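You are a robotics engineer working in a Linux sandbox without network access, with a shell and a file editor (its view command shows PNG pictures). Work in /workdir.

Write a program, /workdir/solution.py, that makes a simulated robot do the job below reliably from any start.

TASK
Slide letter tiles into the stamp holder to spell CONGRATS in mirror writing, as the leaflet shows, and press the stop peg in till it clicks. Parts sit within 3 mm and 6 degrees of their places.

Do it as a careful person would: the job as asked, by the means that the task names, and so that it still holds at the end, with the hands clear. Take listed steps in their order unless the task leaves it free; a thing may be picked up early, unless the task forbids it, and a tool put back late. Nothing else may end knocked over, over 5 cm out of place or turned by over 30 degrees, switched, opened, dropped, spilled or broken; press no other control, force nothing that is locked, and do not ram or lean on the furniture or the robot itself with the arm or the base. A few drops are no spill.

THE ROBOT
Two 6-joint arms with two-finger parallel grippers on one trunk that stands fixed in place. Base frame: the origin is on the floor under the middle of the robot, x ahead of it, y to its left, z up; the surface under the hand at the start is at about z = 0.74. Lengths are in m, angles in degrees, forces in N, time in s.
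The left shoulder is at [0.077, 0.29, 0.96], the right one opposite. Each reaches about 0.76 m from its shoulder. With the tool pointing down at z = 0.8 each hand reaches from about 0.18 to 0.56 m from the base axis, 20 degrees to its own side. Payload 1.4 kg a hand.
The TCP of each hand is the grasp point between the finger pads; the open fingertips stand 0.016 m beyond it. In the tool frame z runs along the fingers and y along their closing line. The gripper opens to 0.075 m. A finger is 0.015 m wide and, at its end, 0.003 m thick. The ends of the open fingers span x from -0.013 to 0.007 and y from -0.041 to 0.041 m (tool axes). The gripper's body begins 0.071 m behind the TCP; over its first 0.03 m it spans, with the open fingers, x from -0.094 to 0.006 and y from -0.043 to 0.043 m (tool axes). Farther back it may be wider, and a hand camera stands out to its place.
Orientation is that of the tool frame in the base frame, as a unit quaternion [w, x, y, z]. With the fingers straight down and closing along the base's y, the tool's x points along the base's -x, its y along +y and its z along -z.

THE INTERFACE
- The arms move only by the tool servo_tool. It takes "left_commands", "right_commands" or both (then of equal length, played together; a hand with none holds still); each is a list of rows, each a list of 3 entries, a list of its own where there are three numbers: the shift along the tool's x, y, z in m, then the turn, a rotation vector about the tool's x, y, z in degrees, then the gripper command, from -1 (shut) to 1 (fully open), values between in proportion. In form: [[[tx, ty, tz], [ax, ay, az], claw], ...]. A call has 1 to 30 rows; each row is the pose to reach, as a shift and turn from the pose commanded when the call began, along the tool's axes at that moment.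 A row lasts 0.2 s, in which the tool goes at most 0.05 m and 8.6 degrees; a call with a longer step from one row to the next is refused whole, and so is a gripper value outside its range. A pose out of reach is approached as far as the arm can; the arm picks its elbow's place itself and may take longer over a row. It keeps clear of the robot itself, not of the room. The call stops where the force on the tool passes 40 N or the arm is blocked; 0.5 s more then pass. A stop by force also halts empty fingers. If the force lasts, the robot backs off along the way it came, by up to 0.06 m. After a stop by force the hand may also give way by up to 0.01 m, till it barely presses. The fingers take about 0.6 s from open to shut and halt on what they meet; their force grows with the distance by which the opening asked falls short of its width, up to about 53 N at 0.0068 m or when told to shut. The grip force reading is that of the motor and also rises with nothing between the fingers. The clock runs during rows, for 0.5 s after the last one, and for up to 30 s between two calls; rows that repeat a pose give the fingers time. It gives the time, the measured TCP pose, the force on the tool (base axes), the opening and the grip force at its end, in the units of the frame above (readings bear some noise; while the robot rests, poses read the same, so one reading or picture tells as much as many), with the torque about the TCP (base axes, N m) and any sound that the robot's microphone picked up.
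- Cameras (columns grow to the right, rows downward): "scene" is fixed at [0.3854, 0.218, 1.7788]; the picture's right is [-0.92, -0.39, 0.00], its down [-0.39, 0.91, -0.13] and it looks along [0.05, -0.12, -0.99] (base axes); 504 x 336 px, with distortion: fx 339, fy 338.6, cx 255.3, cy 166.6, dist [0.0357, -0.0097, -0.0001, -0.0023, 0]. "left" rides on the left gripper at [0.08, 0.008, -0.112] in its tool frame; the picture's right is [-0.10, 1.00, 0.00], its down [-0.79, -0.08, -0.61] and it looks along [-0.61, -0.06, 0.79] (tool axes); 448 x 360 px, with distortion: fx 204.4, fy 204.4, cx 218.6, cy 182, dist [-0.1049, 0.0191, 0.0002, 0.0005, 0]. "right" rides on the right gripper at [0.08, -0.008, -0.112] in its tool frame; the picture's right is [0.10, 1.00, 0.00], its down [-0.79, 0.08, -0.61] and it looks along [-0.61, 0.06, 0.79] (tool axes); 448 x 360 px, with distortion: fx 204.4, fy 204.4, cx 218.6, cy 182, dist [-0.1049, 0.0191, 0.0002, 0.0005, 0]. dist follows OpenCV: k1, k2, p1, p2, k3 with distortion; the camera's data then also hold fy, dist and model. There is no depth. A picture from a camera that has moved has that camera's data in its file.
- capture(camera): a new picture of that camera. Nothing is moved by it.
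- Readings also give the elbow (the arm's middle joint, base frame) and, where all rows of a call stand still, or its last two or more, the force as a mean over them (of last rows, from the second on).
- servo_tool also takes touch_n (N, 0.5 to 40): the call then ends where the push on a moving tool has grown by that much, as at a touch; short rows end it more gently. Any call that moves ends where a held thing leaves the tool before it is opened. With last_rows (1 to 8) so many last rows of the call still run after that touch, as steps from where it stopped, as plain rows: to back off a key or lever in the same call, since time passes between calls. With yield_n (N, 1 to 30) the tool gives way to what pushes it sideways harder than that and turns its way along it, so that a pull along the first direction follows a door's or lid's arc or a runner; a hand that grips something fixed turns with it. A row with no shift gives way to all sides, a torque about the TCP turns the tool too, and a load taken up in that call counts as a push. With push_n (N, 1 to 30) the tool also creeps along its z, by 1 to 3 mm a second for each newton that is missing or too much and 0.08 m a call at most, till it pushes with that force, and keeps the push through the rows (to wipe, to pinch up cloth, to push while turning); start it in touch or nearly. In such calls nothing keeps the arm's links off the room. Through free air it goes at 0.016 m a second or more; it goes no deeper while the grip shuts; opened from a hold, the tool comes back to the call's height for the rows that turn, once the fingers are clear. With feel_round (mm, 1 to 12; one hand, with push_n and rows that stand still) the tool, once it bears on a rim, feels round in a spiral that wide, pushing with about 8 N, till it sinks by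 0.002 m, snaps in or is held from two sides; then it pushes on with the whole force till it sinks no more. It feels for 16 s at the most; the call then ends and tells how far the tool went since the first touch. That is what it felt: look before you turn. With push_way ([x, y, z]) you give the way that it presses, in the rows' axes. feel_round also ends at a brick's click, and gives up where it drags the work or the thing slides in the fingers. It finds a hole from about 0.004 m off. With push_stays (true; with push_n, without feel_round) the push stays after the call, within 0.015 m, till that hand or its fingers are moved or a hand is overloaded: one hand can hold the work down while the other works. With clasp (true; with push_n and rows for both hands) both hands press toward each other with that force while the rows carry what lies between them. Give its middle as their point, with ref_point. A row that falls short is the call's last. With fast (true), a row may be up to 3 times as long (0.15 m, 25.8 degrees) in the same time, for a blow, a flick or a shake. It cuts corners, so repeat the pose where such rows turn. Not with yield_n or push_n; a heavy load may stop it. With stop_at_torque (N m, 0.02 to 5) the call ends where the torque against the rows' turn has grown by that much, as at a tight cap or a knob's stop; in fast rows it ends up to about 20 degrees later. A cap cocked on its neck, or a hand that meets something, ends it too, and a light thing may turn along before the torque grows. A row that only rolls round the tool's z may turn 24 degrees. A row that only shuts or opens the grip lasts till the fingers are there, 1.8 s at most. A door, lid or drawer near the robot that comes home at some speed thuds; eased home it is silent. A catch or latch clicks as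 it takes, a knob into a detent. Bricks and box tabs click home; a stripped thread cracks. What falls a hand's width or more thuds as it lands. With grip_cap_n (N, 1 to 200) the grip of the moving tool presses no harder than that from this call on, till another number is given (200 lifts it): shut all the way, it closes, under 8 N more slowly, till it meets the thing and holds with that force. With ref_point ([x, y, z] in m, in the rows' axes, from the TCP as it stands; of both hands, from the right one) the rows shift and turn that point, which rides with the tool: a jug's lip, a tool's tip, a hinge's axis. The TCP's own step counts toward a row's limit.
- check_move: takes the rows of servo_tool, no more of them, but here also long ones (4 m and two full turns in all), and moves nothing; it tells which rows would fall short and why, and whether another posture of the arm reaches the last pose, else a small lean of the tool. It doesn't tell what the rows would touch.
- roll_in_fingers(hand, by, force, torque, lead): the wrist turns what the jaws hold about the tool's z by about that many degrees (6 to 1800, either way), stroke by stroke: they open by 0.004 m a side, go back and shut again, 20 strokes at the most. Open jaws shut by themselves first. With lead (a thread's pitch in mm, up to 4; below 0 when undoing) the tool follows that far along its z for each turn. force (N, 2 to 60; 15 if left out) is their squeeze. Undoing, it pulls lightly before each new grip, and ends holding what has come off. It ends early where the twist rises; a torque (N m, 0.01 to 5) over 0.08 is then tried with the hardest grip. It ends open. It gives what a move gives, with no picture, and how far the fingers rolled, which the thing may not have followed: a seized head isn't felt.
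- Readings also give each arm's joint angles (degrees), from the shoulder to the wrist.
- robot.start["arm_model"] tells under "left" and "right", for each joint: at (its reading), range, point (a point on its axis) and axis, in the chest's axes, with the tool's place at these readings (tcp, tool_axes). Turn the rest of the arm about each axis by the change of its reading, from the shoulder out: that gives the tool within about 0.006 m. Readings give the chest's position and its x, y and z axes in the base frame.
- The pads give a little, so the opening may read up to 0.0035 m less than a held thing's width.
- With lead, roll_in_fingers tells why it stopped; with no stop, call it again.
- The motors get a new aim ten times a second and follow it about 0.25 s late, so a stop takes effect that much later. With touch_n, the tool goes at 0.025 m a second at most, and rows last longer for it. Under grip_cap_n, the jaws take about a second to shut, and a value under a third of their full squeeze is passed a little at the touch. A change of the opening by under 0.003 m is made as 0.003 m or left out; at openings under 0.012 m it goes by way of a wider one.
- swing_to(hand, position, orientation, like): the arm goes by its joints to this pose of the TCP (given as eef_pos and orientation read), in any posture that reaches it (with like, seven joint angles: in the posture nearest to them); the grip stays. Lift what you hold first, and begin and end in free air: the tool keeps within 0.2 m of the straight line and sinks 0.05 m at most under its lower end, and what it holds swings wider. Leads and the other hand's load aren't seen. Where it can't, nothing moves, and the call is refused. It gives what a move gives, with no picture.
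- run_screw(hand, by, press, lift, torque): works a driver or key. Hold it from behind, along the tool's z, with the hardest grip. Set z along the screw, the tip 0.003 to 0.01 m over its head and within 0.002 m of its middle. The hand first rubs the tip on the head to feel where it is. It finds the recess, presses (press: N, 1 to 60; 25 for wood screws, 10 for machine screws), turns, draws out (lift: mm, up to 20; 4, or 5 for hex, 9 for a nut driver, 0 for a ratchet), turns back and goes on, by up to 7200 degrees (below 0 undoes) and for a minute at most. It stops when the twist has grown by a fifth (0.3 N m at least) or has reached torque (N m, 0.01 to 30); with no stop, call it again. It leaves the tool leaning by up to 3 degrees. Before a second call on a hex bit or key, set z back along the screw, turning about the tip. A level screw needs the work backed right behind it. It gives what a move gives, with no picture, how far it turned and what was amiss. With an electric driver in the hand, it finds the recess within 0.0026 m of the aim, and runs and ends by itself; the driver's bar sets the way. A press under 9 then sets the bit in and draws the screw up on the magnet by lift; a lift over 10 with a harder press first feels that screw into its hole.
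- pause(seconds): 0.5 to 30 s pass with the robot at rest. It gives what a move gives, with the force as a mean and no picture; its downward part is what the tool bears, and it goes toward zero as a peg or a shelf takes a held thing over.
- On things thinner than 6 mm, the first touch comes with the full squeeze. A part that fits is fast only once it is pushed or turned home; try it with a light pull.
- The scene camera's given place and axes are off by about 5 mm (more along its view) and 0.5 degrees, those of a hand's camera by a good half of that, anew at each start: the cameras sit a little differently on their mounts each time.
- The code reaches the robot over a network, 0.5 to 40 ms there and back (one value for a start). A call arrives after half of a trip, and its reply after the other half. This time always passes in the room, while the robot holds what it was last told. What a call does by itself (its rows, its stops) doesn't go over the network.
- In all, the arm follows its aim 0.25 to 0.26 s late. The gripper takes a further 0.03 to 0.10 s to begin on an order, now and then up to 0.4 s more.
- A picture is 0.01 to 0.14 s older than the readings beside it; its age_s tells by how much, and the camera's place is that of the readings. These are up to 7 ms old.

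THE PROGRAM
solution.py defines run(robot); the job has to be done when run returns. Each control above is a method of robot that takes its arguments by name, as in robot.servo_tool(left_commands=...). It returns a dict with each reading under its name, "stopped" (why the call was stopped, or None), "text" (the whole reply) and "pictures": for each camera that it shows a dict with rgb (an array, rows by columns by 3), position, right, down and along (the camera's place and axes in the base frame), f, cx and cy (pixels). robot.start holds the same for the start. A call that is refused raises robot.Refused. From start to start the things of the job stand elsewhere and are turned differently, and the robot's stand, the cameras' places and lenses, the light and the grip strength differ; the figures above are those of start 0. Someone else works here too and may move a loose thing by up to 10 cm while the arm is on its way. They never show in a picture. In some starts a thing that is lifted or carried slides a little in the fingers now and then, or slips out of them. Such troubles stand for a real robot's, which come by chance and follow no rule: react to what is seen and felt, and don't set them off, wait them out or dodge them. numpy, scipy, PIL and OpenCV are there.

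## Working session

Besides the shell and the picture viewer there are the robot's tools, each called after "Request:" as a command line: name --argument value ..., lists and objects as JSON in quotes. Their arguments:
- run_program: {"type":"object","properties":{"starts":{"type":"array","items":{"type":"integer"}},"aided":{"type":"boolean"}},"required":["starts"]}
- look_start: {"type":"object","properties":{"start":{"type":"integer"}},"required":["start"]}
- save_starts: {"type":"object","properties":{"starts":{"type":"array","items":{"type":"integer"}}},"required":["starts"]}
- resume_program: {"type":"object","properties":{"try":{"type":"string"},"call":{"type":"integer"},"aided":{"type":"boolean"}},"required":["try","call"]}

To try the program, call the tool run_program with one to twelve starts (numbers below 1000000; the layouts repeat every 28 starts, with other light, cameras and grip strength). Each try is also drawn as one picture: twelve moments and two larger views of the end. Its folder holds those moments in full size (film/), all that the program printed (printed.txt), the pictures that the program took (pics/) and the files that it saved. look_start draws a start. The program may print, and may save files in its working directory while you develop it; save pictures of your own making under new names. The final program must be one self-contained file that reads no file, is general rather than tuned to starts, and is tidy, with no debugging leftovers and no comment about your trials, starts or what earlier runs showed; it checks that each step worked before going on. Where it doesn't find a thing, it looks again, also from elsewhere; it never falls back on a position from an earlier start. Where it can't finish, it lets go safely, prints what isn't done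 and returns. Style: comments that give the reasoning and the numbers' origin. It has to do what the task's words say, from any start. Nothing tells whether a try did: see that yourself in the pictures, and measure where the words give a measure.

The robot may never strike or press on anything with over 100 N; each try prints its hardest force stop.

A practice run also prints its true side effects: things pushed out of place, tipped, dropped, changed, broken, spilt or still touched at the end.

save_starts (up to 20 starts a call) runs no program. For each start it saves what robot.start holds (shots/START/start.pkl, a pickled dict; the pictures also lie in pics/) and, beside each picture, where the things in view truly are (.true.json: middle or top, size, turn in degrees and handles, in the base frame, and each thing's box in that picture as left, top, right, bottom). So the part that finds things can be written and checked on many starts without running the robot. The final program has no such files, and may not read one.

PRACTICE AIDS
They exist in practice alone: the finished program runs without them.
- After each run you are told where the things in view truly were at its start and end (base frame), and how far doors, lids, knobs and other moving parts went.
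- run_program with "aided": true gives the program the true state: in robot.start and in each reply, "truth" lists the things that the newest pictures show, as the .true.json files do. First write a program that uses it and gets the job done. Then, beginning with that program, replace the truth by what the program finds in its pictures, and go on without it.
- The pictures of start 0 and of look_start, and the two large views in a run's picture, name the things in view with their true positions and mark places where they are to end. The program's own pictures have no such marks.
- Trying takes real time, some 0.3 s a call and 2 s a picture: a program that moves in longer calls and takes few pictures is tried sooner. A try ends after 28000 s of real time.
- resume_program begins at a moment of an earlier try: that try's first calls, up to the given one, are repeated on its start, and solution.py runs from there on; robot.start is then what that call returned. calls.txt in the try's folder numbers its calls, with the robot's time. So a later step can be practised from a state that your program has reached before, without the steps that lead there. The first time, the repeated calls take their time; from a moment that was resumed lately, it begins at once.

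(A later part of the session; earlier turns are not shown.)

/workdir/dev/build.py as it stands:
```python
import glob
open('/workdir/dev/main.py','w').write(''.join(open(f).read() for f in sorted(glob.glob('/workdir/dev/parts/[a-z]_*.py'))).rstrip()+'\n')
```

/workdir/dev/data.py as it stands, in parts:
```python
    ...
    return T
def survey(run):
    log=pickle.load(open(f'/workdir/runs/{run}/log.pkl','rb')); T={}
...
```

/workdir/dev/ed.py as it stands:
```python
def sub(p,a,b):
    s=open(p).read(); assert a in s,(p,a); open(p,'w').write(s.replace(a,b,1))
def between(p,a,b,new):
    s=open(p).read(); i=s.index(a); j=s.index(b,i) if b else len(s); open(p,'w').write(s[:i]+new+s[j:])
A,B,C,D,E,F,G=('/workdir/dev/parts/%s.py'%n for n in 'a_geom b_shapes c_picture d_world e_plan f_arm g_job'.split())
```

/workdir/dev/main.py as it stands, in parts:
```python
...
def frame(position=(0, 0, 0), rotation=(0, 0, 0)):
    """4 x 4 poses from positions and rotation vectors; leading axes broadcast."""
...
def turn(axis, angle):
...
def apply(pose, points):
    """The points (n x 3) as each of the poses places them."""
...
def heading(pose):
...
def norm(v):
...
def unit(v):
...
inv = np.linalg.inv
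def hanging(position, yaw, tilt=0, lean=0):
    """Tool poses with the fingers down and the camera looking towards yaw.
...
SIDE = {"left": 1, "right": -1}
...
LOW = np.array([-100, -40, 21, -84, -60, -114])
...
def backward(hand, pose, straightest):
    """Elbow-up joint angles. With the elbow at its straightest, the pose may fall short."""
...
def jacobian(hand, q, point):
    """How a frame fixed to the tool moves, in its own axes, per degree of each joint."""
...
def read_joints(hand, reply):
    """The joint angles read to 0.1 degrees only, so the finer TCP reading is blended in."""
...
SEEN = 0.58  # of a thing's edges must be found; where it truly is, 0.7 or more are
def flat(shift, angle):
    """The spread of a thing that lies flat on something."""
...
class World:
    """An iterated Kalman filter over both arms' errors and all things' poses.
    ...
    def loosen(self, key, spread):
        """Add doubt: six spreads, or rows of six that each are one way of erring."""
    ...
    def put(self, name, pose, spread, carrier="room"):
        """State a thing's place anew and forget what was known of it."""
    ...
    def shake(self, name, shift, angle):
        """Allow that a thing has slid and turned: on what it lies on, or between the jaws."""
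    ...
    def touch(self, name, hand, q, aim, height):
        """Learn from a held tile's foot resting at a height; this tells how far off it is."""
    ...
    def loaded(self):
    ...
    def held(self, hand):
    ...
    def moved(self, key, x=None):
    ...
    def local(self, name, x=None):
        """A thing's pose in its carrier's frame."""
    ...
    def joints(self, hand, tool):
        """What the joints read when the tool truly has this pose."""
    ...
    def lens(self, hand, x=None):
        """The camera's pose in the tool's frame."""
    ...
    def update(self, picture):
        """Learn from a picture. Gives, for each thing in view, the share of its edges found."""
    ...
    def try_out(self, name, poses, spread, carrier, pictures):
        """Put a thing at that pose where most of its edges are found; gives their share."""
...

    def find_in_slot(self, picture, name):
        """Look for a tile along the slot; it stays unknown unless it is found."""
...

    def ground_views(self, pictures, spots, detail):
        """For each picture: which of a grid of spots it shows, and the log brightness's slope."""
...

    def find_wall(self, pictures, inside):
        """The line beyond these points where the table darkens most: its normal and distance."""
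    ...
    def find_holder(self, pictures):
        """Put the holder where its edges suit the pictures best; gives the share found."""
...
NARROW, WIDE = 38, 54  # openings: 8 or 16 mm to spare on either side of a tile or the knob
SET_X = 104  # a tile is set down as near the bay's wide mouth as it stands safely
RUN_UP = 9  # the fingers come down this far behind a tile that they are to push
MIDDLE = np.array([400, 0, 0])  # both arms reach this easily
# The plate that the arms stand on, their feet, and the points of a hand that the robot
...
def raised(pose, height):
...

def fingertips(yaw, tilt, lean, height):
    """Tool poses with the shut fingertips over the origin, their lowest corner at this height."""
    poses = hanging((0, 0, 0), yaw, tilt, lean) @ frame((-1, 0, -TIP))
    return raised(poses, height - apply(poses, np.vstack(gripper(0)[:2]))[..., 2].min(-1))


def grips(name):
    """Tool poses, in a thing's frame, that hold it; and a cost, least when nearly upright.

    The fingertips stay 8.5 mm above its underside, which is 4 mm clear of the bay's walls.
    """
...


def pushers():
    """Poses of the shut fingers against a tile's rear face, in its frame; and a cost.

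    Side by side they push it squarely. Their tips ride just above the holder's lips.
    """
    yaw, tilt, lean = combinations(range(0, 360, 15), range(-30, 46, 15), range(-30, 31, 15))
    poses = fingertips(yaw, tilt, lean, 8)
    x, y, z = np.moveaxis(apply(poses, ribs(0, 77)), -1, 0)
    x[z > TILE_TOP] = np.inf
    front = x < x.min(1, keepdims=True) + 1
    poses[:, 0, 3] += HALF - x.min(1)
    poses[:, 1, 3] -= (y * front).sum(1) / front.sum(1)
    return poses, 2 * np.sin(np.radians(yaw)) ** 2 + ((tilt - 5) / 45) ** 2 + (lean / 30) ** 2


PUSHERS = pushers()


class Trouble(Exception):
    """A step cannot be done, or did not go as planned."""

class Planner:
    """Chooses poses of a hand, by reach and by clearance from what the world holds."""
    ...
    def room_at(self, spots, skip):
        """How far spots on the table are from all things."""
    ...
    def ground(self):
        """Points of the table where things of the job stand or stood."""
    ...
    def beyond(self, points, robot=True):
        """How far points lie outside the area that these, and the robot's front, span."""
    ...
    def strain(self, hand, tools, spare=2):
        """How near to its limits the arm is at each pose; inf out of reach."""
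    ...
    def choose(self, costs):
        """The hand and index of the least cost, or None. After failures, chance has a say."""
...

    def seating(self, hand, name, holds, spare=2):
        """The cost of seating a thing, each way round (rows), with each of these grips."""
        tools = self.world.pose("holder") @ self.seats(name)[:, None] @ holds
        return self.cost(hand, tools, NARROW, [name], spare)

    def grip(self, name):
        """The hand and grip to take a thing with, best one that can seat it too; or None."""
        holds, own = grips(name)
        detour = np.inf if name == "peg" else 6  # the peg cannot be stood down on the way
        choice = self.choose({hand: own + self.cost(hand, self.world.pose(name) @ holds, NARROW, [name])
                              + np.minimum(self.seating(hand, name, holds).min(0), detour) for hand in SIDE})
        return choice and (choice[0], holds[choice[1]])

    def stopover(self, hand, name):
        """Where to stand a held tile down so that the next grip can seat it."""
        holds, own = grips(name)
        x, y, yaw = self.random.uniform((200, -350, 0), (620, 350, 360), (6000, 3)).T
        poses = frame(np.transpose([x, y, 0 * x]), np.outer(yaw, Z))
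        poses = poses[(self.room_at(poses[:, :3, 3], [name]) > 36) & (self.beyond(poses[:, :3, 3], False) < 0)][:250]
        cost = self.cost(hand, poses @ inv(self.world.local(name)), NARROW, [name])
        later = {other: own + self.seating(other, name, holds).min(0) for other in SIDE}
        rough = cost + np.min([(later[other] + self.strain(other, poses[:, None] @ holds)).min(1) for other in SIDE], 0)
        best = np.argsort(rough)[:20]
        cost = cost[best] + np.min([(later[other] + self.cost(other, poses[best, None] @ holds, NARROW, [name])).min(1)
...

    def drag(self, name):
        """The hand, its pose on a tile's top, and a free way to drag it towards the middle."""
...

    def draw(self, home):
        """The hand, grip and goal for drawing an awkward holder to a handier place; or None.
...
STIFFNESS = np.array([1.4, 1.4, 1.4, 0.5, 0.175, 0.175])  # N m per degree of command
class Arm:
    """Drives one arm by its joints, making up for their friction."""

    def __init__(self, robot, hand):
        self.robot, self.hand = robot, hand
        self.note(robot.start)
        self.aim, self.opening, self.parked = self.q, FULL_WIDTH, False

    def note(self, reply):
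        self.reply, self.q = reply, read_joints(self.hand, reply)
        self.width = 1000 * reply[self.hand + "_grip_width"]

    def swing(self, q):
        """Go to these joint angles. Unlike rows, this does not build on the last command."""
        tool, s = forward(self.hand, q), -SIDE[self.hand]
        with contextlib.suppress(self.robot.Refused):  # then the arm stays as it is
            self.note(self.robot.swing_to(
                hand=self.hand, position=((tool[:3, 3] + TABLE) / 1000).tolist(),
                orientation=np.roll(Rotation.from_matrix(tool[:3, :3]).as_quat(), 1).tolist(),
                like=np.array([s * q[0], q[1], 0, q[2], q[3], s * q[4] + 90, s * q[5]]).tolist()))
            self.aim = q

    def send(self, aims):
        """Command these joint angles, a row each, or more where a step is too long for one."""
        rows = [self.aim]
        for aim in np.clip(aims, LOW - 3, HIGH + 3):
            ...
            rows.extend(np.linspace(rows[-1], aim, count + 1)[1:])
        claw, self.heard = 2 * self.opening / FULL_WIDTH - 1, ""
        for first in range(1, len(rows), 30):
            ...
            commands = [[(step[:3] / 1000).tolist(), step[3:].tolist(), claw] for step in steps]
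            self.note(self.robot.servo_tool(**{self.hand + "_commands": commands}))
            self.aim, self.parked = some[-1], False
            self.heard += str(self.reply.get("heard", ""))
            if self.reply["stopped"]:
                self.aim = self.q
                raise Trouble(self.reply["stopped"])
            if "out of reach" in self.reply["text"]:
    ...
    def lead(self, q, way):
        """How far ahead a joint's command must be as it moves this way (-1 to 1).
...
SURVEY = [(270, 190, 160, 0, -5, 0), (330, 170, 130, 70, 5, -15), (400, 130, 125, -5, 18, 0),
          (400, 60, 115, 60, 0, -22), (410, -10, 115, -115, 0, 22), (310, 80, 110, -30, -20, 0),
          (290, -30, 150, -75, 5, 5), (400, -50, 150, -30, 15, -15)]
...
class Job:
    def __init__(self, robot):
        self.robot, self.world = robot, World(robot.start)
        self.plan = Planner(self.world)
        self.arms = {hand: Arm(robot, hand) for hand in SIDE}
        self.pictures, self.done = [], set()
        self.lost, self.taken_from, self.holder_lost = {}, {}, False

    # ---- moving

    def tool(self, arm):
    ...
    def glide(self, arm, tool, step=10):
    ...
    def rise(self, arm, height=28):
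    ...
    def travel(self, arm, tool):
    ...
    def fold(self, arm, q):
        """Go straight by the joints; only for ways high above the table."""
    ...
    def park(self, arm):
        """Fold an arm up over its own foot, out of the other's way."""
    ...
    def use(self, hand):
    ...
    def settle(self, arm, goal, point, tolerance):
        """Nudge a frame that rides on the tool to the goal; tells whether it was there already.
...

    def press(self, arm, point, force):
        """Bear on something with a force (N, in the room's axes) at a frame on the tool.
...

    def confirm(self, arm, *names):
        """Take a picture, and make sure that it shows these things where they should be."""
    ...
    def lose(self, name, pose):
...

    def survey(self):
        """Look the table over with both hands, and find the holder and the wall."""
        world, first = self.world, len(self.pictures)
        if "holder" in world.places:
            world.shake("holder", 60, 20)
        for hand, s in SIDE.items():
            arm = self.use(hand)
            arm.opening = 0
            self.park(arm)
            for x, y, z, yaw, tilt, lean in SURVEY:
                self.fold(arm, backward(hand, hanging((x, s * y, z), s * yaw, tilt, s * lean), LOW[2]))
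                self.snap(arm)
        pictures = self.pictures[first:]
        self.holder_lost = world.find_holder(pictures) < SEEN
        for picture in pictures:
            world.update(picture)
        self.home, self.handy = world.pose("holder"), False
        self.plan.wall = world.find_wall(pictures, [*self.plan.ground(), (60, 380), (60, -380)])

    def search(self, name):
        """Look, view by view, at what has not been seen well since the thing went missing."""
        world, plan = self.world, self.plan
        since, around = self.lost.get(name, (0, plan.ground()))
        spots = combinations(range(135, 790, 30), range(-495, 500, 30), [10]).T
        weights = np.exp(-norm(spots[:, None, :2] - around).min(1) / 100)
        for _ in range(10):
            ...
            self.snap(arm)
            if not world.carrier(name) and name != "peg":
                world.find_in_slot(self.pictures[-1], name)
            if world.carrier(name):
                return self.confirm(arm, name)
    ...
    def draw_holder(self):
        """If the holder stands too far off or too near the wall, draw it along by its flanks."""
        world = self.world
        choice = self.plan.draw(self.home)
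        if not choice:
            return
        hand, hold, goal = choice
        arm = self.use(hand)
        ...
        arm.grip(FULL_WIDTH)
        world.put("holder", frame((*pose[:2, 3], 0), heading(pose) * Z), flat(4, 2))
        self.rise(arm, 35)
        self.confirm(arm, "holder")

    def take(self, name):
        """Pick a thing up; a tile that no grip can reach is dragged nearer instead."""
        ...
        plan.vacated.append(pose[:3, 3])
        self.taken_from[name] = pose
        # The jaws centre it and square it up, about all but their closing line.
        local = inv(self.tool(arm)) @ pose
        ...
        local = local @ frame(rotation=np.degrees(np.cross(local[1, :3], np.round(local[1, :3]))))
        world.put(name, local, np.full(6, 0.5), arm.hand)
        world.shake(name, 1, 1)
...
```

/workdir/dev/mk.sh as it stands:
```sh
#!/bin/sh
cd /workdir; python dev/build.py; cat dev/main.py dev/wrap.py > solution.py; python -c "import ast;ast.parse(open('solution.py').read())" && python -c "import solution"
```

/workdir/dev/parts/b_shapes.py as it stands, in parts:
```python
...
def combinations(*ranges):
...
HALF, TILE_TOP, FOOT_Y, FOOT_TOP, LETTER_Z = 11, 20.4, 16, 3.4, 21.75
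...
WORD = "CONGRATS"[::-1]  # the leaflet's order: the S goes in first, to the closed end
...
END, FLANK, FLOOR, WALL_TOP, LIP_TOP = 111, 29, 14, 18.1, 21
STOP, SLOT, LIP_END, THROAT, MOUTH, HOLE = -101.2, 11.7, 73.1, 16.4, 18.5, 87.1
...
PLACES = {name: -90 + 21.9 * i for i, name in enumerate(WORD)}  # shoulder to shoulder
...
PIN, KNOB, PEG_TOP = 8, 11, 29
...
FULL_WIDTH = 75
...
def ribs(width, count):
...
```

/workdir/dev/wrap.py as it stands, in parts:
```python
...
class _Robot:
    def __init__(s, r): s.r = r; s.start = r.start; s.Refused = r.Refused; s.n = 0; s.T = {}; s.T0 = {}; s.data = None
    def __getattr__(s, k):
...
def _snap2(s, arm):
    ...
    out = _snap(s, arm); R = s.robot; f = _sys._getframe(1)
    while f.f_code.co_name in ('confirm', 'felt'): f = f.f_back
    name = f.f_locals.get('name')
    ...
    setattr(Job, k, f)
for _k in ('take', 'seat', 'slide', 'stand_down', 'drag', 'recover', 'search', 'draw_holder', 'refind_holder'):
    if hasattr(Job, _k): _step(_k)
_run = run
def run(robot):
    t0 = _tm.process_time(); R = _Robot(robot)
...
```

```bash
cd /workdir/dev; cp -r parts parts_020; cat > /tmp/e1.py <<'EOF'
import sys; sys.path.insert(0,'/workdir/dev')
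from ed import *

# ---- world
between(D,'    def find_in_slot(','    def ground_views(','''    def find_in_holder(self, picture, name):
        """Put a tile where it shows best along the slot, or the peg in its hole; gives the share."""
        if name == "peg":
            poses = frame([(HOLE, 0, FLOOR - PIN)])
            return self.try_out(name, poses, (0.2, 0.2, 3, 0, 0, 0), "holder", [picture])
        poses = frame(np.outer(np.arange(PLACES[name], END, 3), X) + FLOOR * Z)
        return self.try_out(name, poses, (2, 0.5, 0, 0, 0, 2), "holder", [picture])

''')

# ---- planner
between(E,'def fingertips(','def grips(','''def fingertips(yaw, tilt, lean, height):
    """Tool poses with the lowest part of the shut fingertips at this height over the origin."""
    poses = hanging((0, 0, 0), yaw, tilt, lean)
    corners = apply(poses, ribs(0, 2))
    lowest = corners[..., 2:] < corners[..., 2:].min(1, keepdims=True) + 0.5
    return frame(height * Z - (corners * lowest).sum(1) / lowest.sum(1)) @ poses


''')
between(E,'def pushers():','PUSHERS = ','''def pushers():
    """Poses of the shut fingers against a tile's rear face, in its frame; and a cost.

    Side by side they push it squarely. Their tips ride just above the holder's lips. A
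    flank that overhangs the tile bears on its top edge and tends to ride up over it.
    """
    yaw, tilt, lean = combinations(range(0, 360, 15), range(-30, 46, 15), range(-30, 31, 15))
    poses = fingertips(yaw, tilt, lean, 8)
    x, y, z = np.moveaxis(apply(poses, ribs(0, 77)), -1, 0)
    tips = apply(poses, ribs(0, 2)[ribs(0, 2)[:, 2] == TIP])[..., 0].min(1)
    x[z > TILE_TOP] = np.inf
    front = x < x.min(1, keepdims=True) + 1
    poses[:, 0, 3] += HALF - x.min(1)
    poses[:, 1, 3] -= (y * front).sum(1) / front.sum(1)
    overhang = np.maximum(tips - x.min(1), 0) / (TILE_TOP - 8)
    askew = 2 * np.sin(np.radians(yaw)) ** 2 + ((tilt - 5) / 45) ** 2 + (lean / 30) ** 2
    return poses, askew + 6 * overhang**2


''')
between(E,'    def seating(','    def stopover(','''    def seating(self, hand, name, holds, spare=2):
        """The cost of seating a thing, each way round (rows), with each of these grips.

        A picture tells depth poorly, so the camera had better not look across the slot.
        """
        seats = self.seats(name)[:, None]
        sight = unit((seats @ holds @ self.world.lens(hand) - seats)[..., :3, 3])
        tools = self.world.pose("holder") @ seats @ holds
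        return self.cost(hand, tools, NARROW, [name], spare) + 2 * sight[..., 1] ** 2

    def grip(self, name):
        """The hand and grip to take a thing with, best one that can seat it too; or None."""
        holds, own = grips(name)
        tools, costs = self.world.pose(name) @ holds, {}
        detour = np.inf if name == "peg" else 6  # the peg cannot be stood down on the way
        for hand in SIDE:
            costs[hand] = own + self.cost(hand, tools, NARROW, [name])
            costs[hand] += np.minimum(self.seating(hand, name, holds).min(0), detour)
            costs[hand][np.isinf(self.strain(hand, raised(tools, 30), -2))] = np.inf
        choice = self.choose(costs)
        return choice and (choice[0], holds[choice[1]])

''')
between(E,'    def drag(','    def draw(','''    def way_in(self, name):
        """The way to drag a tile towards the middle that crowds other things least."""
        place = self.world.pose(name)[:3, 3]
        angle, length = combinations(range(-75, 76, 15), (25, 45, 70, 95))
        ways = turn(Z, angle)[:, :3, :3] @ unit(MIDDLE - place) * length[:, None]
        room = self.room_at(place + np.linspace(ways / 4, ways, 7), [name])
        # Its foot sweeps 20 mm round its middle, and open fingers need 36 mm at the end.
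        lacks = 23 - room.min(0), 36 - room[-1], self.beyond(place + ways, False) - 5
        crowding = (30, 3, 10) @ np.maximum(lacks, 0)
        return ways[np.argmin(norm(place + ways - MIDDLE) + crowding)]

    def poise(self, name, spot, way):
        """The hand, and its pose with the shut fingertips on a spot, that can go this way."""
        yaw, tilt, lean = combinations(range(0, 360, 15), range(-40, 61, 10), range(-50, 51, 10))
        tools = frame(spot) @ fingertips(yaw, tilt, lean, 0)
        stations = [tools @ BACK, *(frame(t * way) @ tools for t in (0, 0.5, 1))]
        choice = self.choose({
            hand: np.max([self.cost(hand, poses, 0, [name]) for poses in stations], 0)
            + (tilt**2 + lean**2) / 40**2 for hand in SIDE})
        if not choice:
            raise Trouble(f"{name} is out of reach")
        return choice[0], tools[choice[1]]

    def overlook(self, hand, q, spot):
        """A pose, not far from these joint angles, that shows a spot from steeply above."""
        yaw, tilt, lean, x, z = combinations(range(0, 360, 15), range(-30, 46, 15),
                                             range(-30, 31, 15), (0, 40), (65, 105))
        tools = hanging(spot, yaw, tilt, lean) @ frame(-np.transpose([x, 0 * x, z]))
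        sight = (tools @ self.world.lens(hand))[:, :3, 3] - spot
        cost = self.cost(hand, tools, WIDE, []) + norm(self.world.joints(hand, tools) - q) / 60
        cost += 6 * (1 - unit(sight)[:, 2]) + norm(sight) / 100
        choice = self.choose({hand: cost})
        if not choice:
            raise Trouble("the holder cannot be looked at")
        return tools[choice[1]]

    def pushing(self, hand, holder, start, name, skip):
        """The cost of each pusher, for sliding a tile from this x to its place."""
        poses, own = PUSHERS
        ends = [holder @ frame((x, 0, FLOOR)) @ poses for x in (start + RUN_UP, PLACES[name] - 4)]
        return own + np.max([self.cost(hand, end, 0, skip) for end in ends], 0)

    def push(self, name):
        """The hand and pusher that slide a tile from where it is to its place."""
        holder, start = self.world.pose("holder"), self.world.local(name)[0, 3]
        choice = self.choose({hand: self.pushing(hand, holder, start, name, [name, "holder"])
                              for hand in SIDE})
        if not choice:
            raise Trouble(f"no hand can push {name} home")
        return choice[0], PUSHERS[0][choice[1]]

    def hardship(self, holder):
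        """The cost of the hardest part of loading the holder, if it stood at this pose."""
        skip = ["holder", *self.world.loaded()]
        costs = [min(self.pushing(hand, holder, SET_X, WORD[0], skip).min() for hand in SIDE)]
        for name in (WORD[-1], "peg"):
            holds, own = grips(name)
            tools = holder @ self.seats(name)[0] @ holds
            costs.append(min((own + self.cost(hand, tools, NARROW, skip)).min() for hand in SIDE))
        self.costs = costs
        return max(costs)

''')
sub(E,'MIDDLE = np','BACK = frame((0, 0, -35))  # the tool drawn back along its fingers\nMIDDLE = np')

# ---- arm
between(F,'    def __init__(','    def swing(','''    def __init__(self, robot, hand):
        self.robot, self.hand, self.clicked = robot, hand, False
        self.note(robot.start)
        self.aim, self.opening, self.parked = self.q, FULL_WIDTH, False

    def note(self, reply):
        self.reply, self.q = reply, read_joints(self.hand, reply)
        self.width = 1000 * reply[self.hand + "_grip_width"]
        self.listen(reply)

    def listen(self, reply):
        self.clicked |= any(sound in str(reply.get("heard")) for sound in ("click", "snap"))

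    def rest(self):
        """Wait till the arm has stopped swinging; stretched out, it may take seconds."""
        for _ in range(10):
            before = self.q
            self.note(self.robot.pause(seconds=0.5))
            if np.abs(self.q - before).max() < 0.15:
                break

''')
sub(F,'claw, self.heard = 2 * self.opening / FULL_WIDTH - 1, ""','claw = 2 * self.opening / FULL_WIDTH - 1')
between(F,'            self.note(self.robot.servo_tool(','            if self.reply["stopped"]','''            try:
                self.note(self.robot.servo_tool(**{self.hand + "_commands": commands}))
            except self.robot.Refused as refusal:
                raise Trouble(str(refusal)) from None
            self.aim, self.parked = some[-1], False
''')

# ---- job
between(G,'    def __init__(self, robot):','    # ---- moving','''    def __init__(self, robot):
        self.robot, self.world = robot, World(robot.start)
        self.plan = Planner(self.world)
        self.arms = {hand: Arm(robot, hand) for hand in SIDE}
        self.pictures, self.done, self.lost, self.taken_from = [], set(), {}, {}
        self.holder_lost, self.upset, self.jammed = True, False, None
        self.home, self.draws = None, 0

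''')
between(G,'    def press(','    def confirm(','''    def press(self, arm, point, most):
        """Bear down at a frame on the tool, ever harder up to this force (N), till it clicks.

        Each joint is commanded ahead by its share of the load, so nothing pushes sideways.
        """
        q = arm.q
        moves = (self.tool(arm) @ point)[:3, :3] @ jacobian(arm.hand, q, point)[:3]
        per_newton = np.degrees(-moves[2] / 1000) / STIFFNESS
        for force in range(6, most + 1, 3):
            aim = q + force * per_newton + arm.lead(q, np.clip(force * per_newton, -1, 1))
            arm.send([*np.linspace(arm.aim, aim, 4)[1:], aim])
            if arm.clicked:
                break
        arm.send([*np.linspace(arm.aim, arm.q, 6)[1:], arm.q])

    # ---- looking

    def snap(self, arm):
        arm.rest()
        reply = self.robot.capture(camera=arm.hand)
        arm.listen(reply)
        self.pictures.append(Picture(reply["pictures"][arm.hand], arm.hand, arm.q, arm.aim, arm.width))
        return self.world.update(self.pictures[-1])

''')
between(G,'    def survey(','    def search(','''    def survey(self):
        """Look the table over with both hands, and find the holder and the wall."""
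        world, plan, first = self.world, self.plan, len(self.pictures)
        believed = self.home is not None and world.pose("holder")
        world.places.pop("holder", None) if not world.loaded() else world.shake("holder", 60, 20)
        for hand, s in SIDE.items():
            arm = self.use(hand)
            arm.opening = 0
            self.park(arm)
            for view in SURVEY:  # after a failure, the views are varied
                view = view + min(plan.doubt, 1) * plan.random.uniform(-1, 1, 6) * (25, 25, 0, 15, 0, 0)
                x, y, z, yaw, tilt, lean = view * (1, s, 1, s, 1, s)
                self.fold(arm, backward(hand, hanging((x, y, z), yaw, tilt, lean), LOW[2]))
                self.snap(arm)
        pictures = self.pictures[first:]
        self.holder_lost = world.find_holder(pictures) < SEEN
        for picture in pictures:
            world.update(picture)
        plan.wall = world.find_wall(pictures, [*plan.ground(), (60, 380), (60, -380)])
        if self.holder_lost:
            raise Trouble("the holder was not found")
        if self.home is None or norm((world.pose("holder") - believed)[:3, 3]) > 20:
            self.home, self.draws = world.pose("holder"), 2

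''')
sub(G,'''        believed = self.home is not None and world.pose("holder")
        world.places.pop("holder", None) if not world.loaded() else world.shake("holder", 60, 20)
''','''        if "holder" in world.places:
            believed = world.pose("holder")
            world.shake("holder", 60, 20)
''')
sub(G,'''            if not world.carrier(name) and name != "peg":
                world.find_in_slot(self.pictures[-1], name)
''','''            if not world.carrier(name) and world.find_in_holder(self.pictures[-1], name) < SEEN:
                del world.places[name]
''')
sub(G,'''        choice = self.plan.draw(self.home)
        if not choice:
            return
''','''        choice, self.draws = self.plan.draw(self.home), self.draws - 1
        if not choice:
            self.draws = 0
            return
''')
sub(G,'''        world.put("holder", frame((*pose[:2, 3], 0), heading(pose) * Z), flat(4, 2))
''','''        world.put("holder", frame((*pose[:2, 3], 0), heading(pose) * Z), flat(4, 2))
        self.draws = 0
''')
sub(G,'''        self.taken_from[name] = pose
''','''        if world.carrier(name) == "room":
            self.taken_from[name] = pose
''')
sub(G,'np.full(6, 0.5), arm.hand)','np.full(6, 0.4), arm.hand)')
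between(G,'    def drag(self','def run(robot)','''    def alight(self, name, spot, way):
        """Bring the shut fingertips just over a spot on a thing, given in the room.

        Gives the arm and its pose on the spot; None if the thing has been moved.
        """
        world = self.world
        hand, tool = self.plan.poise(name, spot, way)
        arm, hold = self.use(hand), inv(world.pose(name)) @ tool
        arm.opening = WIDE
        self.travel(arm, tool @ BACK)
        self.confirm(arm, name)
        if norm((world.pose(name) @ hold - tool)[:3, 3]) > 15:
            return None, None
        tips = inv(tool) @ frame(spot)
        arm.grip(0)
        self.glide(arm, raised(world.pose(name), 6) @ hold, 5)
        for _ in range(2):
            self.confirm(arm, name)
            goal = raised(world.pose(name), 6) @ hold @ tips
            if self.settle(arm, goal, tips, (1.5, 1.5, 3, 3, 3, 3)):
                break
        return arm, world.pose(name) @ hold

    def drag(self, name):
        """Drag a tile by its top. Pressed a little behind its middle, it does not tip."""
        way = self.plan.way_in(name)
        spot = self.world.pose(name)[:3, 3] + LETTER_Z * Z - 4 * unit(way)
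        arm, tool = self.alight(name, spot, way)
        if arm:
            self.glide(arm, raised(tool, -8), 4)
            self.glide(arm, frame(way) @ raised(tool, -8), 6)
            self.rise(arm, 40)
            self.lose(name, frame(way) @ self.world.pose(name))
            arm.grip(WIDE)
            self.snap(arm)

    def put_down(self, arm, name, pose):
        """Lower a held thing onto a pose in the room, and leave it there."""
        world = self.world
        self.glide(arm, raised(pose, -3) @ inv(world.local(name)), 5)
        now = world.pose(name, self.tool(arm))
        arm.grip(NARROW)
        world.put(name, frame((*now[:2, 3], pose[2, 3]), heading(now) * Z), flat(2, 2))
        self.rise(arm)

    def stand_down(self, arm, name):
        """Stand a held tile where the next grip can seat it."""
        pose = self.plan.stopover(arm.hand, name)
        self.travel(arm, raised(pose, 25) @ inv(self.world.local(name)))
        self.confirm(arm, name)
        if self.plan.room_at(pose[None, :3, 3], [name])[0] > 26:  # nothing has turned up there
            self.put_down(arm, name, pose)
            self.confirm(arm, name)

    def seat(self, name):
        """Bring a held thing over its seat and put it in."""
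        world, arm = self.world, self.arms[self.world.carrier(name)]
        costs = self.plan.seating(arm.hand, name, inv(world.local(name))[None], 0)
        if np.isinf(costs).all():  # not with this grip
            return self.put_back(arm, name) if name == "peg" else self.stand_down(arm, name)
        seat = self.plan.seats(name)[costs.argmin()]

        def goal(z, x=0):
            return world.pose("holder") @ frame((x, 0, z)) @ seat

        def tool(z, x=0):
            return goal(z, x) @ inv(world.local(name))

        # It is lined up 4 mm above the hole's rim, or the bay's walls. The knob passes
        # the last tile by under 2 mm, so it comes down a little farther off.
        above, aside, tolerance = ((PIN + 4, 4, (0.8, 0.8, 2, 1.5, 1.5, 10)) if name == "peg"
                                   else (8, 0, (2, 0.7, 2, 1.5, 1.5, 1.5)))
        self.travel(arm, tool(above + 22, aside))
        self.confirm(arm, "holder", name)
        for _ in range(3):
            self.glide(arm, tool(above, aside), 6)
            for _ in range(4):
                self.confirm(arm, "holder", name)
                if self.settle(arm, goal(above), world.local(name), tolerance):
                    break
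            arm.clicked = False
            self.glide(arm, tool(PIN - 5 if name == "peg" else -2), 3)
            x, y, z = self.felt(arm, name)
            if name == "peg":
                if np.hypot(x - HOLE, y) < 1.8:
                    # Pressed harder, the hand would tip and jam the pin in its hole.
                    self.press(arm, world.local(name), 15)
                    if self.felt(arm, name)[2] < FLOOR - 2 or arm.clicked:
                        return self.let_go(arm, name, seat, (0.2, 0.2, 3, 0, 0, 0))
            elif z > WALL_TOP - 1.5:
                world.touch(name, arm.hand, arm.q, arm.aim, WALL_TOP)
            elif x < END - 2 and abs(y) < 3.5:
                pose = frame((x - SET_X) * X) @ seat
                return self.let_go(arm, name, pose, (1.5, 0.7, 0, 0, 0, 2))
        raise Trouble(f"{name} did not go into its seat")

    def felt(self, arm, name):
        """Look at a held thing that has touched the holder; gives its place there."""
        self.world.shake(name, 0.5, 1)
        self.world.shake("holder", 0.3, 0.2)
        self.confirm(arm, "holder", name)
        return (inv(self.world.pose("holder")) @ self.world.pose(name, self.tool(arm)))[:3, 3]

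    def let_go(self, arm, name, pose, spread):
        """Leave a thing at a pose in the holder."""
        arm.grip(NARROW)
        self.world.put(name, pose, spread, "holder")
        self.rise(arm)
        self.confirm(arm, name)

    def lock(self, name):
        """Press the peg, which stands in its hole, with the fingertips till it clicks."""
        if not any(arm.clicked for arm in self.arms.values()):
            spot = self.world.pose(name)[:3, 3] + PEG_TOP * Z
            arm, tool = self.alight(name, spot, 0 * Z)
            if not arm:
                return
            self.glide(arm, raised(tool, -3), 3)
            self.press(arm, inv(tool) @ frame(spot), 42)
            self.rise(arm, 35)
            arm.grip(WIDE)
            self.world.loosen(name, (0, 0, 3, 0, 0, 0))
            self.confirm(arm, name)
            if not arm.clicked:
                raise Trouble("the peg did not click")
        self.done.add(name)

    def slide(self, name):
        """Push a tile along the slot, up against the stop or the tile before it."""
        world = self.world
        hand, pusher = self.plan.push(name)
        arm = self.use(hand)

        def goal(x, z=0):
            return world.pose("holder") @ frame((x, 0, FLOOR + z))

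        arm.opening = WIDE
        self.travel(arm, goal(world.local(name)[0, 3] + RUN_UP, 30) @ pusher)
        self.confirm(arm, "holder", name)
        arm.grip(0)
        x = world.local(name)[0, 3] + RUN_UP
        self.glide(arm, goal(x, 16) @ pusher, 6)
        self.settle(arm, goal(x, 16), inv(pusher), (3, 2.5, 4, 4, 4, 5))
        self.glide(arm, goal(x) @ pusher, 6)
        # The soft arm turns 25 mm into about 10 N, too little to shift the holder if
        # the tile jams; 18 mm past its place press it home.
        before = np.inf
        while x < before - 3:
            self.glide(arm, goal(max(x - 25, PLACES[name] - 18)) @ pusher, 8)
            before, x = x, (inv(world.pose("holder")) @ self.tool(arm) @ inv(pusher))[0, 3]
        world.put(name, frame((max(x, PLACES[name]), 0, FLOOR)), (3, 0.5, 0, 0, 0, 1), "holder")
        world.shake("holder", 1, 0.5)
        self.glide(arm, goal(x + 6) @ pusher, 6)
        self.rise(arm, 35)
        arm.opening = WIDE
        self.travel(arm, self.plan.overlook(hand, arm.q, world.pose(name)[:3, 3] + PINCH))
        self.confirm(arm, "holder")
        world.find_in_holder(self.pictures[-1], name)
        self.confirm(arm, name)
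        x = world.local(name)[0, 3]
        if x > LIP_END + HALF - 2:  # not yet under the lips, so it can be lifted out
            self.jammed = name
        if x > PLACES[name] + min(1.5 + self.plan.doubt, 3):
            raise Trouble(f"{name} stopped short of its place")
        # From now on its letter helps to place the holder.
        world.put(name, frame((PLACES[name], 0, FLOOR)), (0.5, 0.5, 0, 0, 0, 0.5), "holder")
        self.done.add(name)

    def recover(self):
        """Lift the working hand clear, and find out whether it still holds its thing."""
        self.upset = False
        for arm in self.arms.values():
            if arm.parked:
                continue
            arm.rest()
            name = self.world.held(arm.hand)
            if name and not (arm.opening == 0 and 15 < arm.width < 34):
                self.lose(name, self.world.pose(name, self.tool(arm)))
            elif name:
                self.world.shake(name, 4, 10)
            if not self.world.held(arm.hand) and arm.opening == 0 and arm.width > 5:
                arm.grip(min(arm.width + 16, FULL_WIDTH))
            self.rise(arm, np.clip(85 - self.tool(arm)[2, 3], 0, 45))
            arm.swing(arm.q)
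            self.snap(arm)

    def put_back(self, arm, name):
        """Take a held thing back to where it stood."""
        self.travel(arm, raised(self.taken_from[name], 25) @ inv(self.world.local(name)))
        self.put_down(arm, name, self.taken_from[name])

    # ---- the order of things

    def advance(self, name):
        """Take the next step towards having a thing in its place."""
        carrier = self.world.carrier(name)
        if self.upset:
            self.recover()
        elif self.holder_lost:
            self.survey()
        elif carrier in SIDE:
            self.seat(name)
        elif self.draws:
            self.draw_holder()
        elif carrier is None:
            self.search(name)
        elif carrier == "room" or name == self.jammed:
            self.jammed = None
            self.take(name)
        elif name == "peg":
            self.lock(name)
        else:
            self.slide(name)

    def finish(self, name):
        """Work on a thing till it is in its place, or till eight steps have failed."""
        self.plan.doubt = 0
        for _ in range(40):
            try:
                self.advance(name)
            except Trouble as trouble:
                print(trouble)
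                self.plan.doubt, self.upset = self.plan.doubt + 0.5, True
            if name in self.done or self.plan.doubt >= 4:
                break
        return name in self.done

    def run(self):
        parts = [*WORD, "peg"]
        if not all(self.finish(name) for name in parts):
            print("Not done:", ", ".join(name for name in parts if name not in self.done))
        if self.upset:
            with contextlib.suppress(Trouble):
                self.recover()
        for hand, arm in self.arms.items():
            with contextlib.suppress(Trouble):
                if self.world.held(hand):
                    self.put_back(arm, self.world.held(hand))
                self.park(arm)


''')
EOF
python /tmp/e1.py; sed -i "s/'search', 'draw_holder', 'refind_holder'/'search', 'draw_holder', 'lock', 'put_back'/; s/while f.f_code.co_name in ('confirm', 'felt')/while f.f_code.co_name in ('confirm', 'felt')/" wrap.py; sh mk.sh; rm -f /workdir/trace.txt; cat data.py | head -20
```

```text
import sys,pickle,glob,time; sys.path.insert(0,'/workdir/dev')
import build
from main import *
np.set_printoptions(suppress=True,precision=2,linewidth=200)
def truths(tr):
    T={}
    for t in tr:
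        n=t['name']; n=n[7].upper() if 'tile' in n else {'stamp holder':'holder','teal stop peg':'peg'}.get(n)
        if n: T[n]=frame([t['centre'][0]*1e3,t['centre'][1]*1e3,round(t['foot_top_z'][0]*1e3-740)],t['yaw']*Z)
    return T
def survey(run):
    log=pickle.load(open(f'/workdir/runs/{run}/log.pkl','rb')); T={}
    if isinstance(log,dict): log=log['log']
    else: log=[dict(hand=e['arm'],q=read_joints(e['arm'],e['last']),aim=e['qc'],reply=e['last'],pic=e['r']['pictures'][e['cam']],truth=e['r']['truth'],width=e['last'][e['arm']+'_grip_width']*1e3) for e in log if e['kind']=='cap' and e['cam']==e['arm']]
    for e in log: T={**T,**truths(e['truth'])}; e['T']=T
    for e in log: e['T']={**T,**e['T']}; e['P']=Picture(e['pic'],e['hand'],e['q'],e['aim'],e['width'])
    return log
RUNS=[r.split('/')[-1] for r in sorted(glob.glob('/workdir/runs/01[23]_*'))]
def told(p): return frame(room(p['position']),Rotation.from_matrix(np.array([p['right'],p['down'],p['along']]).T).as_rotvec(degrees=True))
```

```bash
cd /workdir/dev; python - <<'EOF'
from ed import *
sub(G,'''            arm.clicked = False
            self.glide(arm, tool(PIN - 5''','''            for each in self.arms.values():  # only a click from now on counts
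                each.clicked = False
            self.glide(arm, tool(PIN - 5''')
EOF
cat > t31.py <<'EOF'
from t9 import *
np.set_printoptions(precision=0)
import multiprocessing as mp
def angles(t):
    z=t[:3,2]; return 'tilt%.0f'%np.degrees(np.arccos(-z[2]))
def one(s):
    W,T,P=true_world(s); out=[]; t0=time.time()
    d=P.draw(T['holder'])
    if d: W.put('holder',d[2],flat(1,1)); out.append('DRAW')
    H=W.pose('holder')
    for i,n in enumerate([*WORD,'peg']):
        if n not in T: continue
        g=P.grip(n)
        if not g:
            try:
                way=P.way_in(n); h,t=P.poise(n,T[n][:3,3]+LETTER_Z*Z-4*unit(way),way); o=f'{n} drag {h[0]} {way[:2]} {angles(t)}'
                W.put(n,frame(way)@T[n],flat(1,1)); o+=' ok' if P.grip(n) else ' AGAIN'
            except Trouble as e: o=str(e)+'!!!'
            out.append(o)
        elif np.isinf(P.seating(g[0],n,g[1][None])).all(): out.append(n+' via')
        P.vacated.append(T[n][:3,3])
        if n!='peg':
            W.put(n,frame((SET_X,0,FLOOR)),flat(1,1),'holder')
            if i in (0,7):
                h,pu=P.push(n); k=np.argmin(np.abs(PUSHERS[0]-pu).sum((1,2))); y,t,l=combinations(range(0, 360, 15), range(-30, 46, 15), range(-30, 31, 15))[:,k]
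            W.put(n,frame((PLACES[n],0,FLOOR)),flat(1,1),'holder')
            if i in (0,7):
                q=W.joints(h,raised(W.pose(n)@pu,35)); spot=W.pose(n)[:3,3]+PINCH; t1=time.time(); tl=P.overlook(h,q,spot); ray=(tl@W.lens(h))[:3,3]-spot
                out.append(f'{n} push {h[0]} {y:.0f},{t:.0f},{l:.0f} c{PUSHERS[1][k]:.1f} look el{np.degrees(np.arcsin(unit(ray)[2])):.0f} d{norm(ray):.0f} dq{norm(W.joints(h,tl)-q):.0f}')
        else:
            W.put(n,frame((HOLE,0,6)),flat(1,1),'holder')
            try: h,t=P.poise(n,W.pose(n)[:3,3]+PEG_TOP*Z,0*Z); out.append('lock '+h[0]+angles(t))
            except Trouble as e: out.append(str(e)+'!!!')
    return f'{s} '+' | '.join(out)
with mp.Pool(4) as p:
    for o in p.map(one,[int(a) for a in sys.argv[1:]] or range(28)): print(o)
EOF
nproc; time python t31.py
```

```text
2
0 S via | S push l 0,0,-15 c0.3 look el68 d181 dq9 | T via | R via | O via | C push l 0,0,-15 c0.3 look el68 d181 dq13 | lock ltilt14
1 S push l 0,15,0 c0.4 look el78 d181 dq55 | C push l 0,15,0 c0.4 look el72 d181 dq41 | lock rtilt10
2 S push l 0,0,0 c0.0 look el77 d181 dq10 | G via | C push l 0,0,0 c0.0 look el77 d181 dq13 | lock ltilt10
3 S push l 345,15,-30 c1.3 look el56 d177 dq23 | C push l 0,0,-30 c1.0 look el73 d177 dq38 | lock rtilt14
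4 S push l 165,30,0 c0.5 look el68 d181 dq41 | T via | C push r 180,30,0 c0.3 look el72 d180 dq73 | lock ltilt14
5 S push l 165,30,0 c0.5 look el57 d181 dq26 | C push r 180,30,0 c0.3 look el78 d181 dq85 | lock ltilt10
6 S drag l [-32. -90.] tilt41 ok | S push r 345,0,-15 c0.4 look el72 d181 dq5 | R via | C push l 180,30,0 c0.3 look el72 d181 dq63 | lock ltilt10
7 DRAW | S push l 45,45,-30 c21.2 look el72 d181 dq114 | A via | R via | G via | N via | C push l 45,45,-30 c21.2 look el47 d181 dq56 | lock ltilt30
8 S push r 180,15,0 c0.4 look el69 d181 dq36 | G drag r [65. 69.] tilt30 ok | C push r 345,0,0 c0.2 look el87 d181 dq19 | lock ltilt10
9 S push r 180,30,0 c0.3 look el60 d181 dq60 | A via | C push r 180,15,0 c0.4 look el72 d181 dq45 | lock rtilt0
10 S via | S push r 0,0,15 c0.3 look el69 d178 dq11 | G via | C push r 0,0,15 c0.3 look el69 d178 dq11 | lock rtilt14
11 S drag l [-93. -17.] tilt50 ok | S push l 0,15,-15 c0.6 look el68 d181 dq20 | C push l 0,15,-15 c0.6 look el68 d181 dq20 | lock ltilt14
12 DRAW | S push r 210,30,15 c1.3 look el72 d180 dq61 | C push r 210,30,15 c1.3 look el62 d180 dq44 | lock ltilt10
13 S push r 0,0,0 c0.0 look el77 d181 dq9 | T via | A via | R via | C via | C push r 0,15,0 c0.4 look el77 d181 dq22 | lock rtilt14
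14 S push l 0,0,0 c0.0 look el87 d181 dq20 | C push l 0,0,0 c0.0 look el77 d181 dq8 | lock ltilt14
15 S push r 180,30,0 c0.3 look el63 d180 dq79 | G via | O drag l [-80. -51.] tilt40 ok | C push r 180,30,0 c0.3 look el72 d180 dq70 | lock ltilt14
16 S drag l [-79. -52.] tilt50 ok | S push l 15,0,15 c0.4 look el78 d181 dq18 | G via | C push r 180,30,0 c0.3 look el72 d181 dq60 | lock ltilt22
17 S push r 180,30,0 c0.3 look el78 d181 dq80 | C push r 180,30,0 c0.3 look el72 d181 dq57 | lock rtilt0
18 S push l 15,0,0 c0.2 look el87 d181 dq19 | R via | G drag r [25. -1.] tilt30 AGAIN | C via | C push l 0,0,0 c0.0 look el77 d181 dq12 | lock ltilt10
19 S push r 180,30,0 c0.3 look el72 d181 dq74 | C push r 180,15,0 c0.4 look el72 d181 dq38 | lock rtilt10
20 S drag l [-94. -15.] tilt40 ok | S push l 180,30,0 c0.3 look el68 d181 dq43 | C push r 180,30,0 c0.3 look el78 d181 dq96 | lock ltilt10
21 S push r 195,30,15 c0.8 look el60 d180 dq69 | R drag l [-88. -35.] tilt53 ok | C drag l [-82. -48.] tilt40 ok | C push r 195,30,15 c0.8 look el68 d180 dq72 | lock ltilt10
22 DRAW | S via | S push l 270,15,15 c4.8 look el72 d181 dq33 | T via | A via | R via | G via | N via | C push l 270,15,15 c4.8 look el72 d181 dq29 | lock ltilt22
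23 S push l 15,0,15 c0.4 look el72 d181 dq5 | A via | C push l 0,0,15 c0.3 look el72 d181 dq6 | lock ltilt14
24 S push l 180,30,0 c0.3 look el68 d181 dq38 | C push r 180,30,0 c0.3 look el69 d181 dq71 | lock ltilt10
25 S push r 180,30,0 c0.3 look el60 d181 dq54 | C push l 0,0,15 c0.3 look el72 d181 dq8 | lock rtilt10
26 S push l 15,0,0 c0.2 look el87 d181 dq19 | C push l 0,0,0 c0.0 look el87 d181 dq19 | lock ltilt14
27 S push l 165,30,0 c0.5 look el57 d181 dq25 | C push r 180,30,0 c0.3 look el72 d181 dq78 | lock ltilt10
real	1m5.200s
user	1m57.293s
sys	0m8.180s
```

```bash
cd /workdir/dev; python - <<'EOF'
from ed import *
sub(E,'''    overhang = np.maximum(tips - x.min(1), 0) / (TILE_TOP - 8)
''','''    overhang = np.arctan2(np.maximum(tips - x.min(1), 0), TILE_TOP - 8)
''')
sub(E,'askew + 6 * overhang**2','askew + 8 * np.sin(overhang) ** 2')
EOF
python t31.py 7 12 22 3; sh mk.sh; rm -f /workdir/trace.txt
```

```text
7 DRAW | S push l 45,45,-30 c8.8 look el72 d181 dq114 | A via | R via | G via | N via | C push l 45,45,-30 c8.8 look el47 d181 dq56 | lock ltilt30
12 DRAW | S push r 210,30,15 c1.4 look el72 d180 dq61 | C push r 210,30,15 c1.4 look el62 d180 dq44 | lock ltilt10
22 DRAW | S via | S push l 0,45,-15 c4.6 look el68 d181 dq58 | T via | A via | R via | G via | N via | C push l 0,45,-15 c4.6 look el57 d181 dq53 | lock ltilt22
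3 S push l 345,15,-30 c1.4 look el56 d177 dq23 | C push l 0,0,-30 c1.0 look el73 d177 dq38 | lock rtilt14
```

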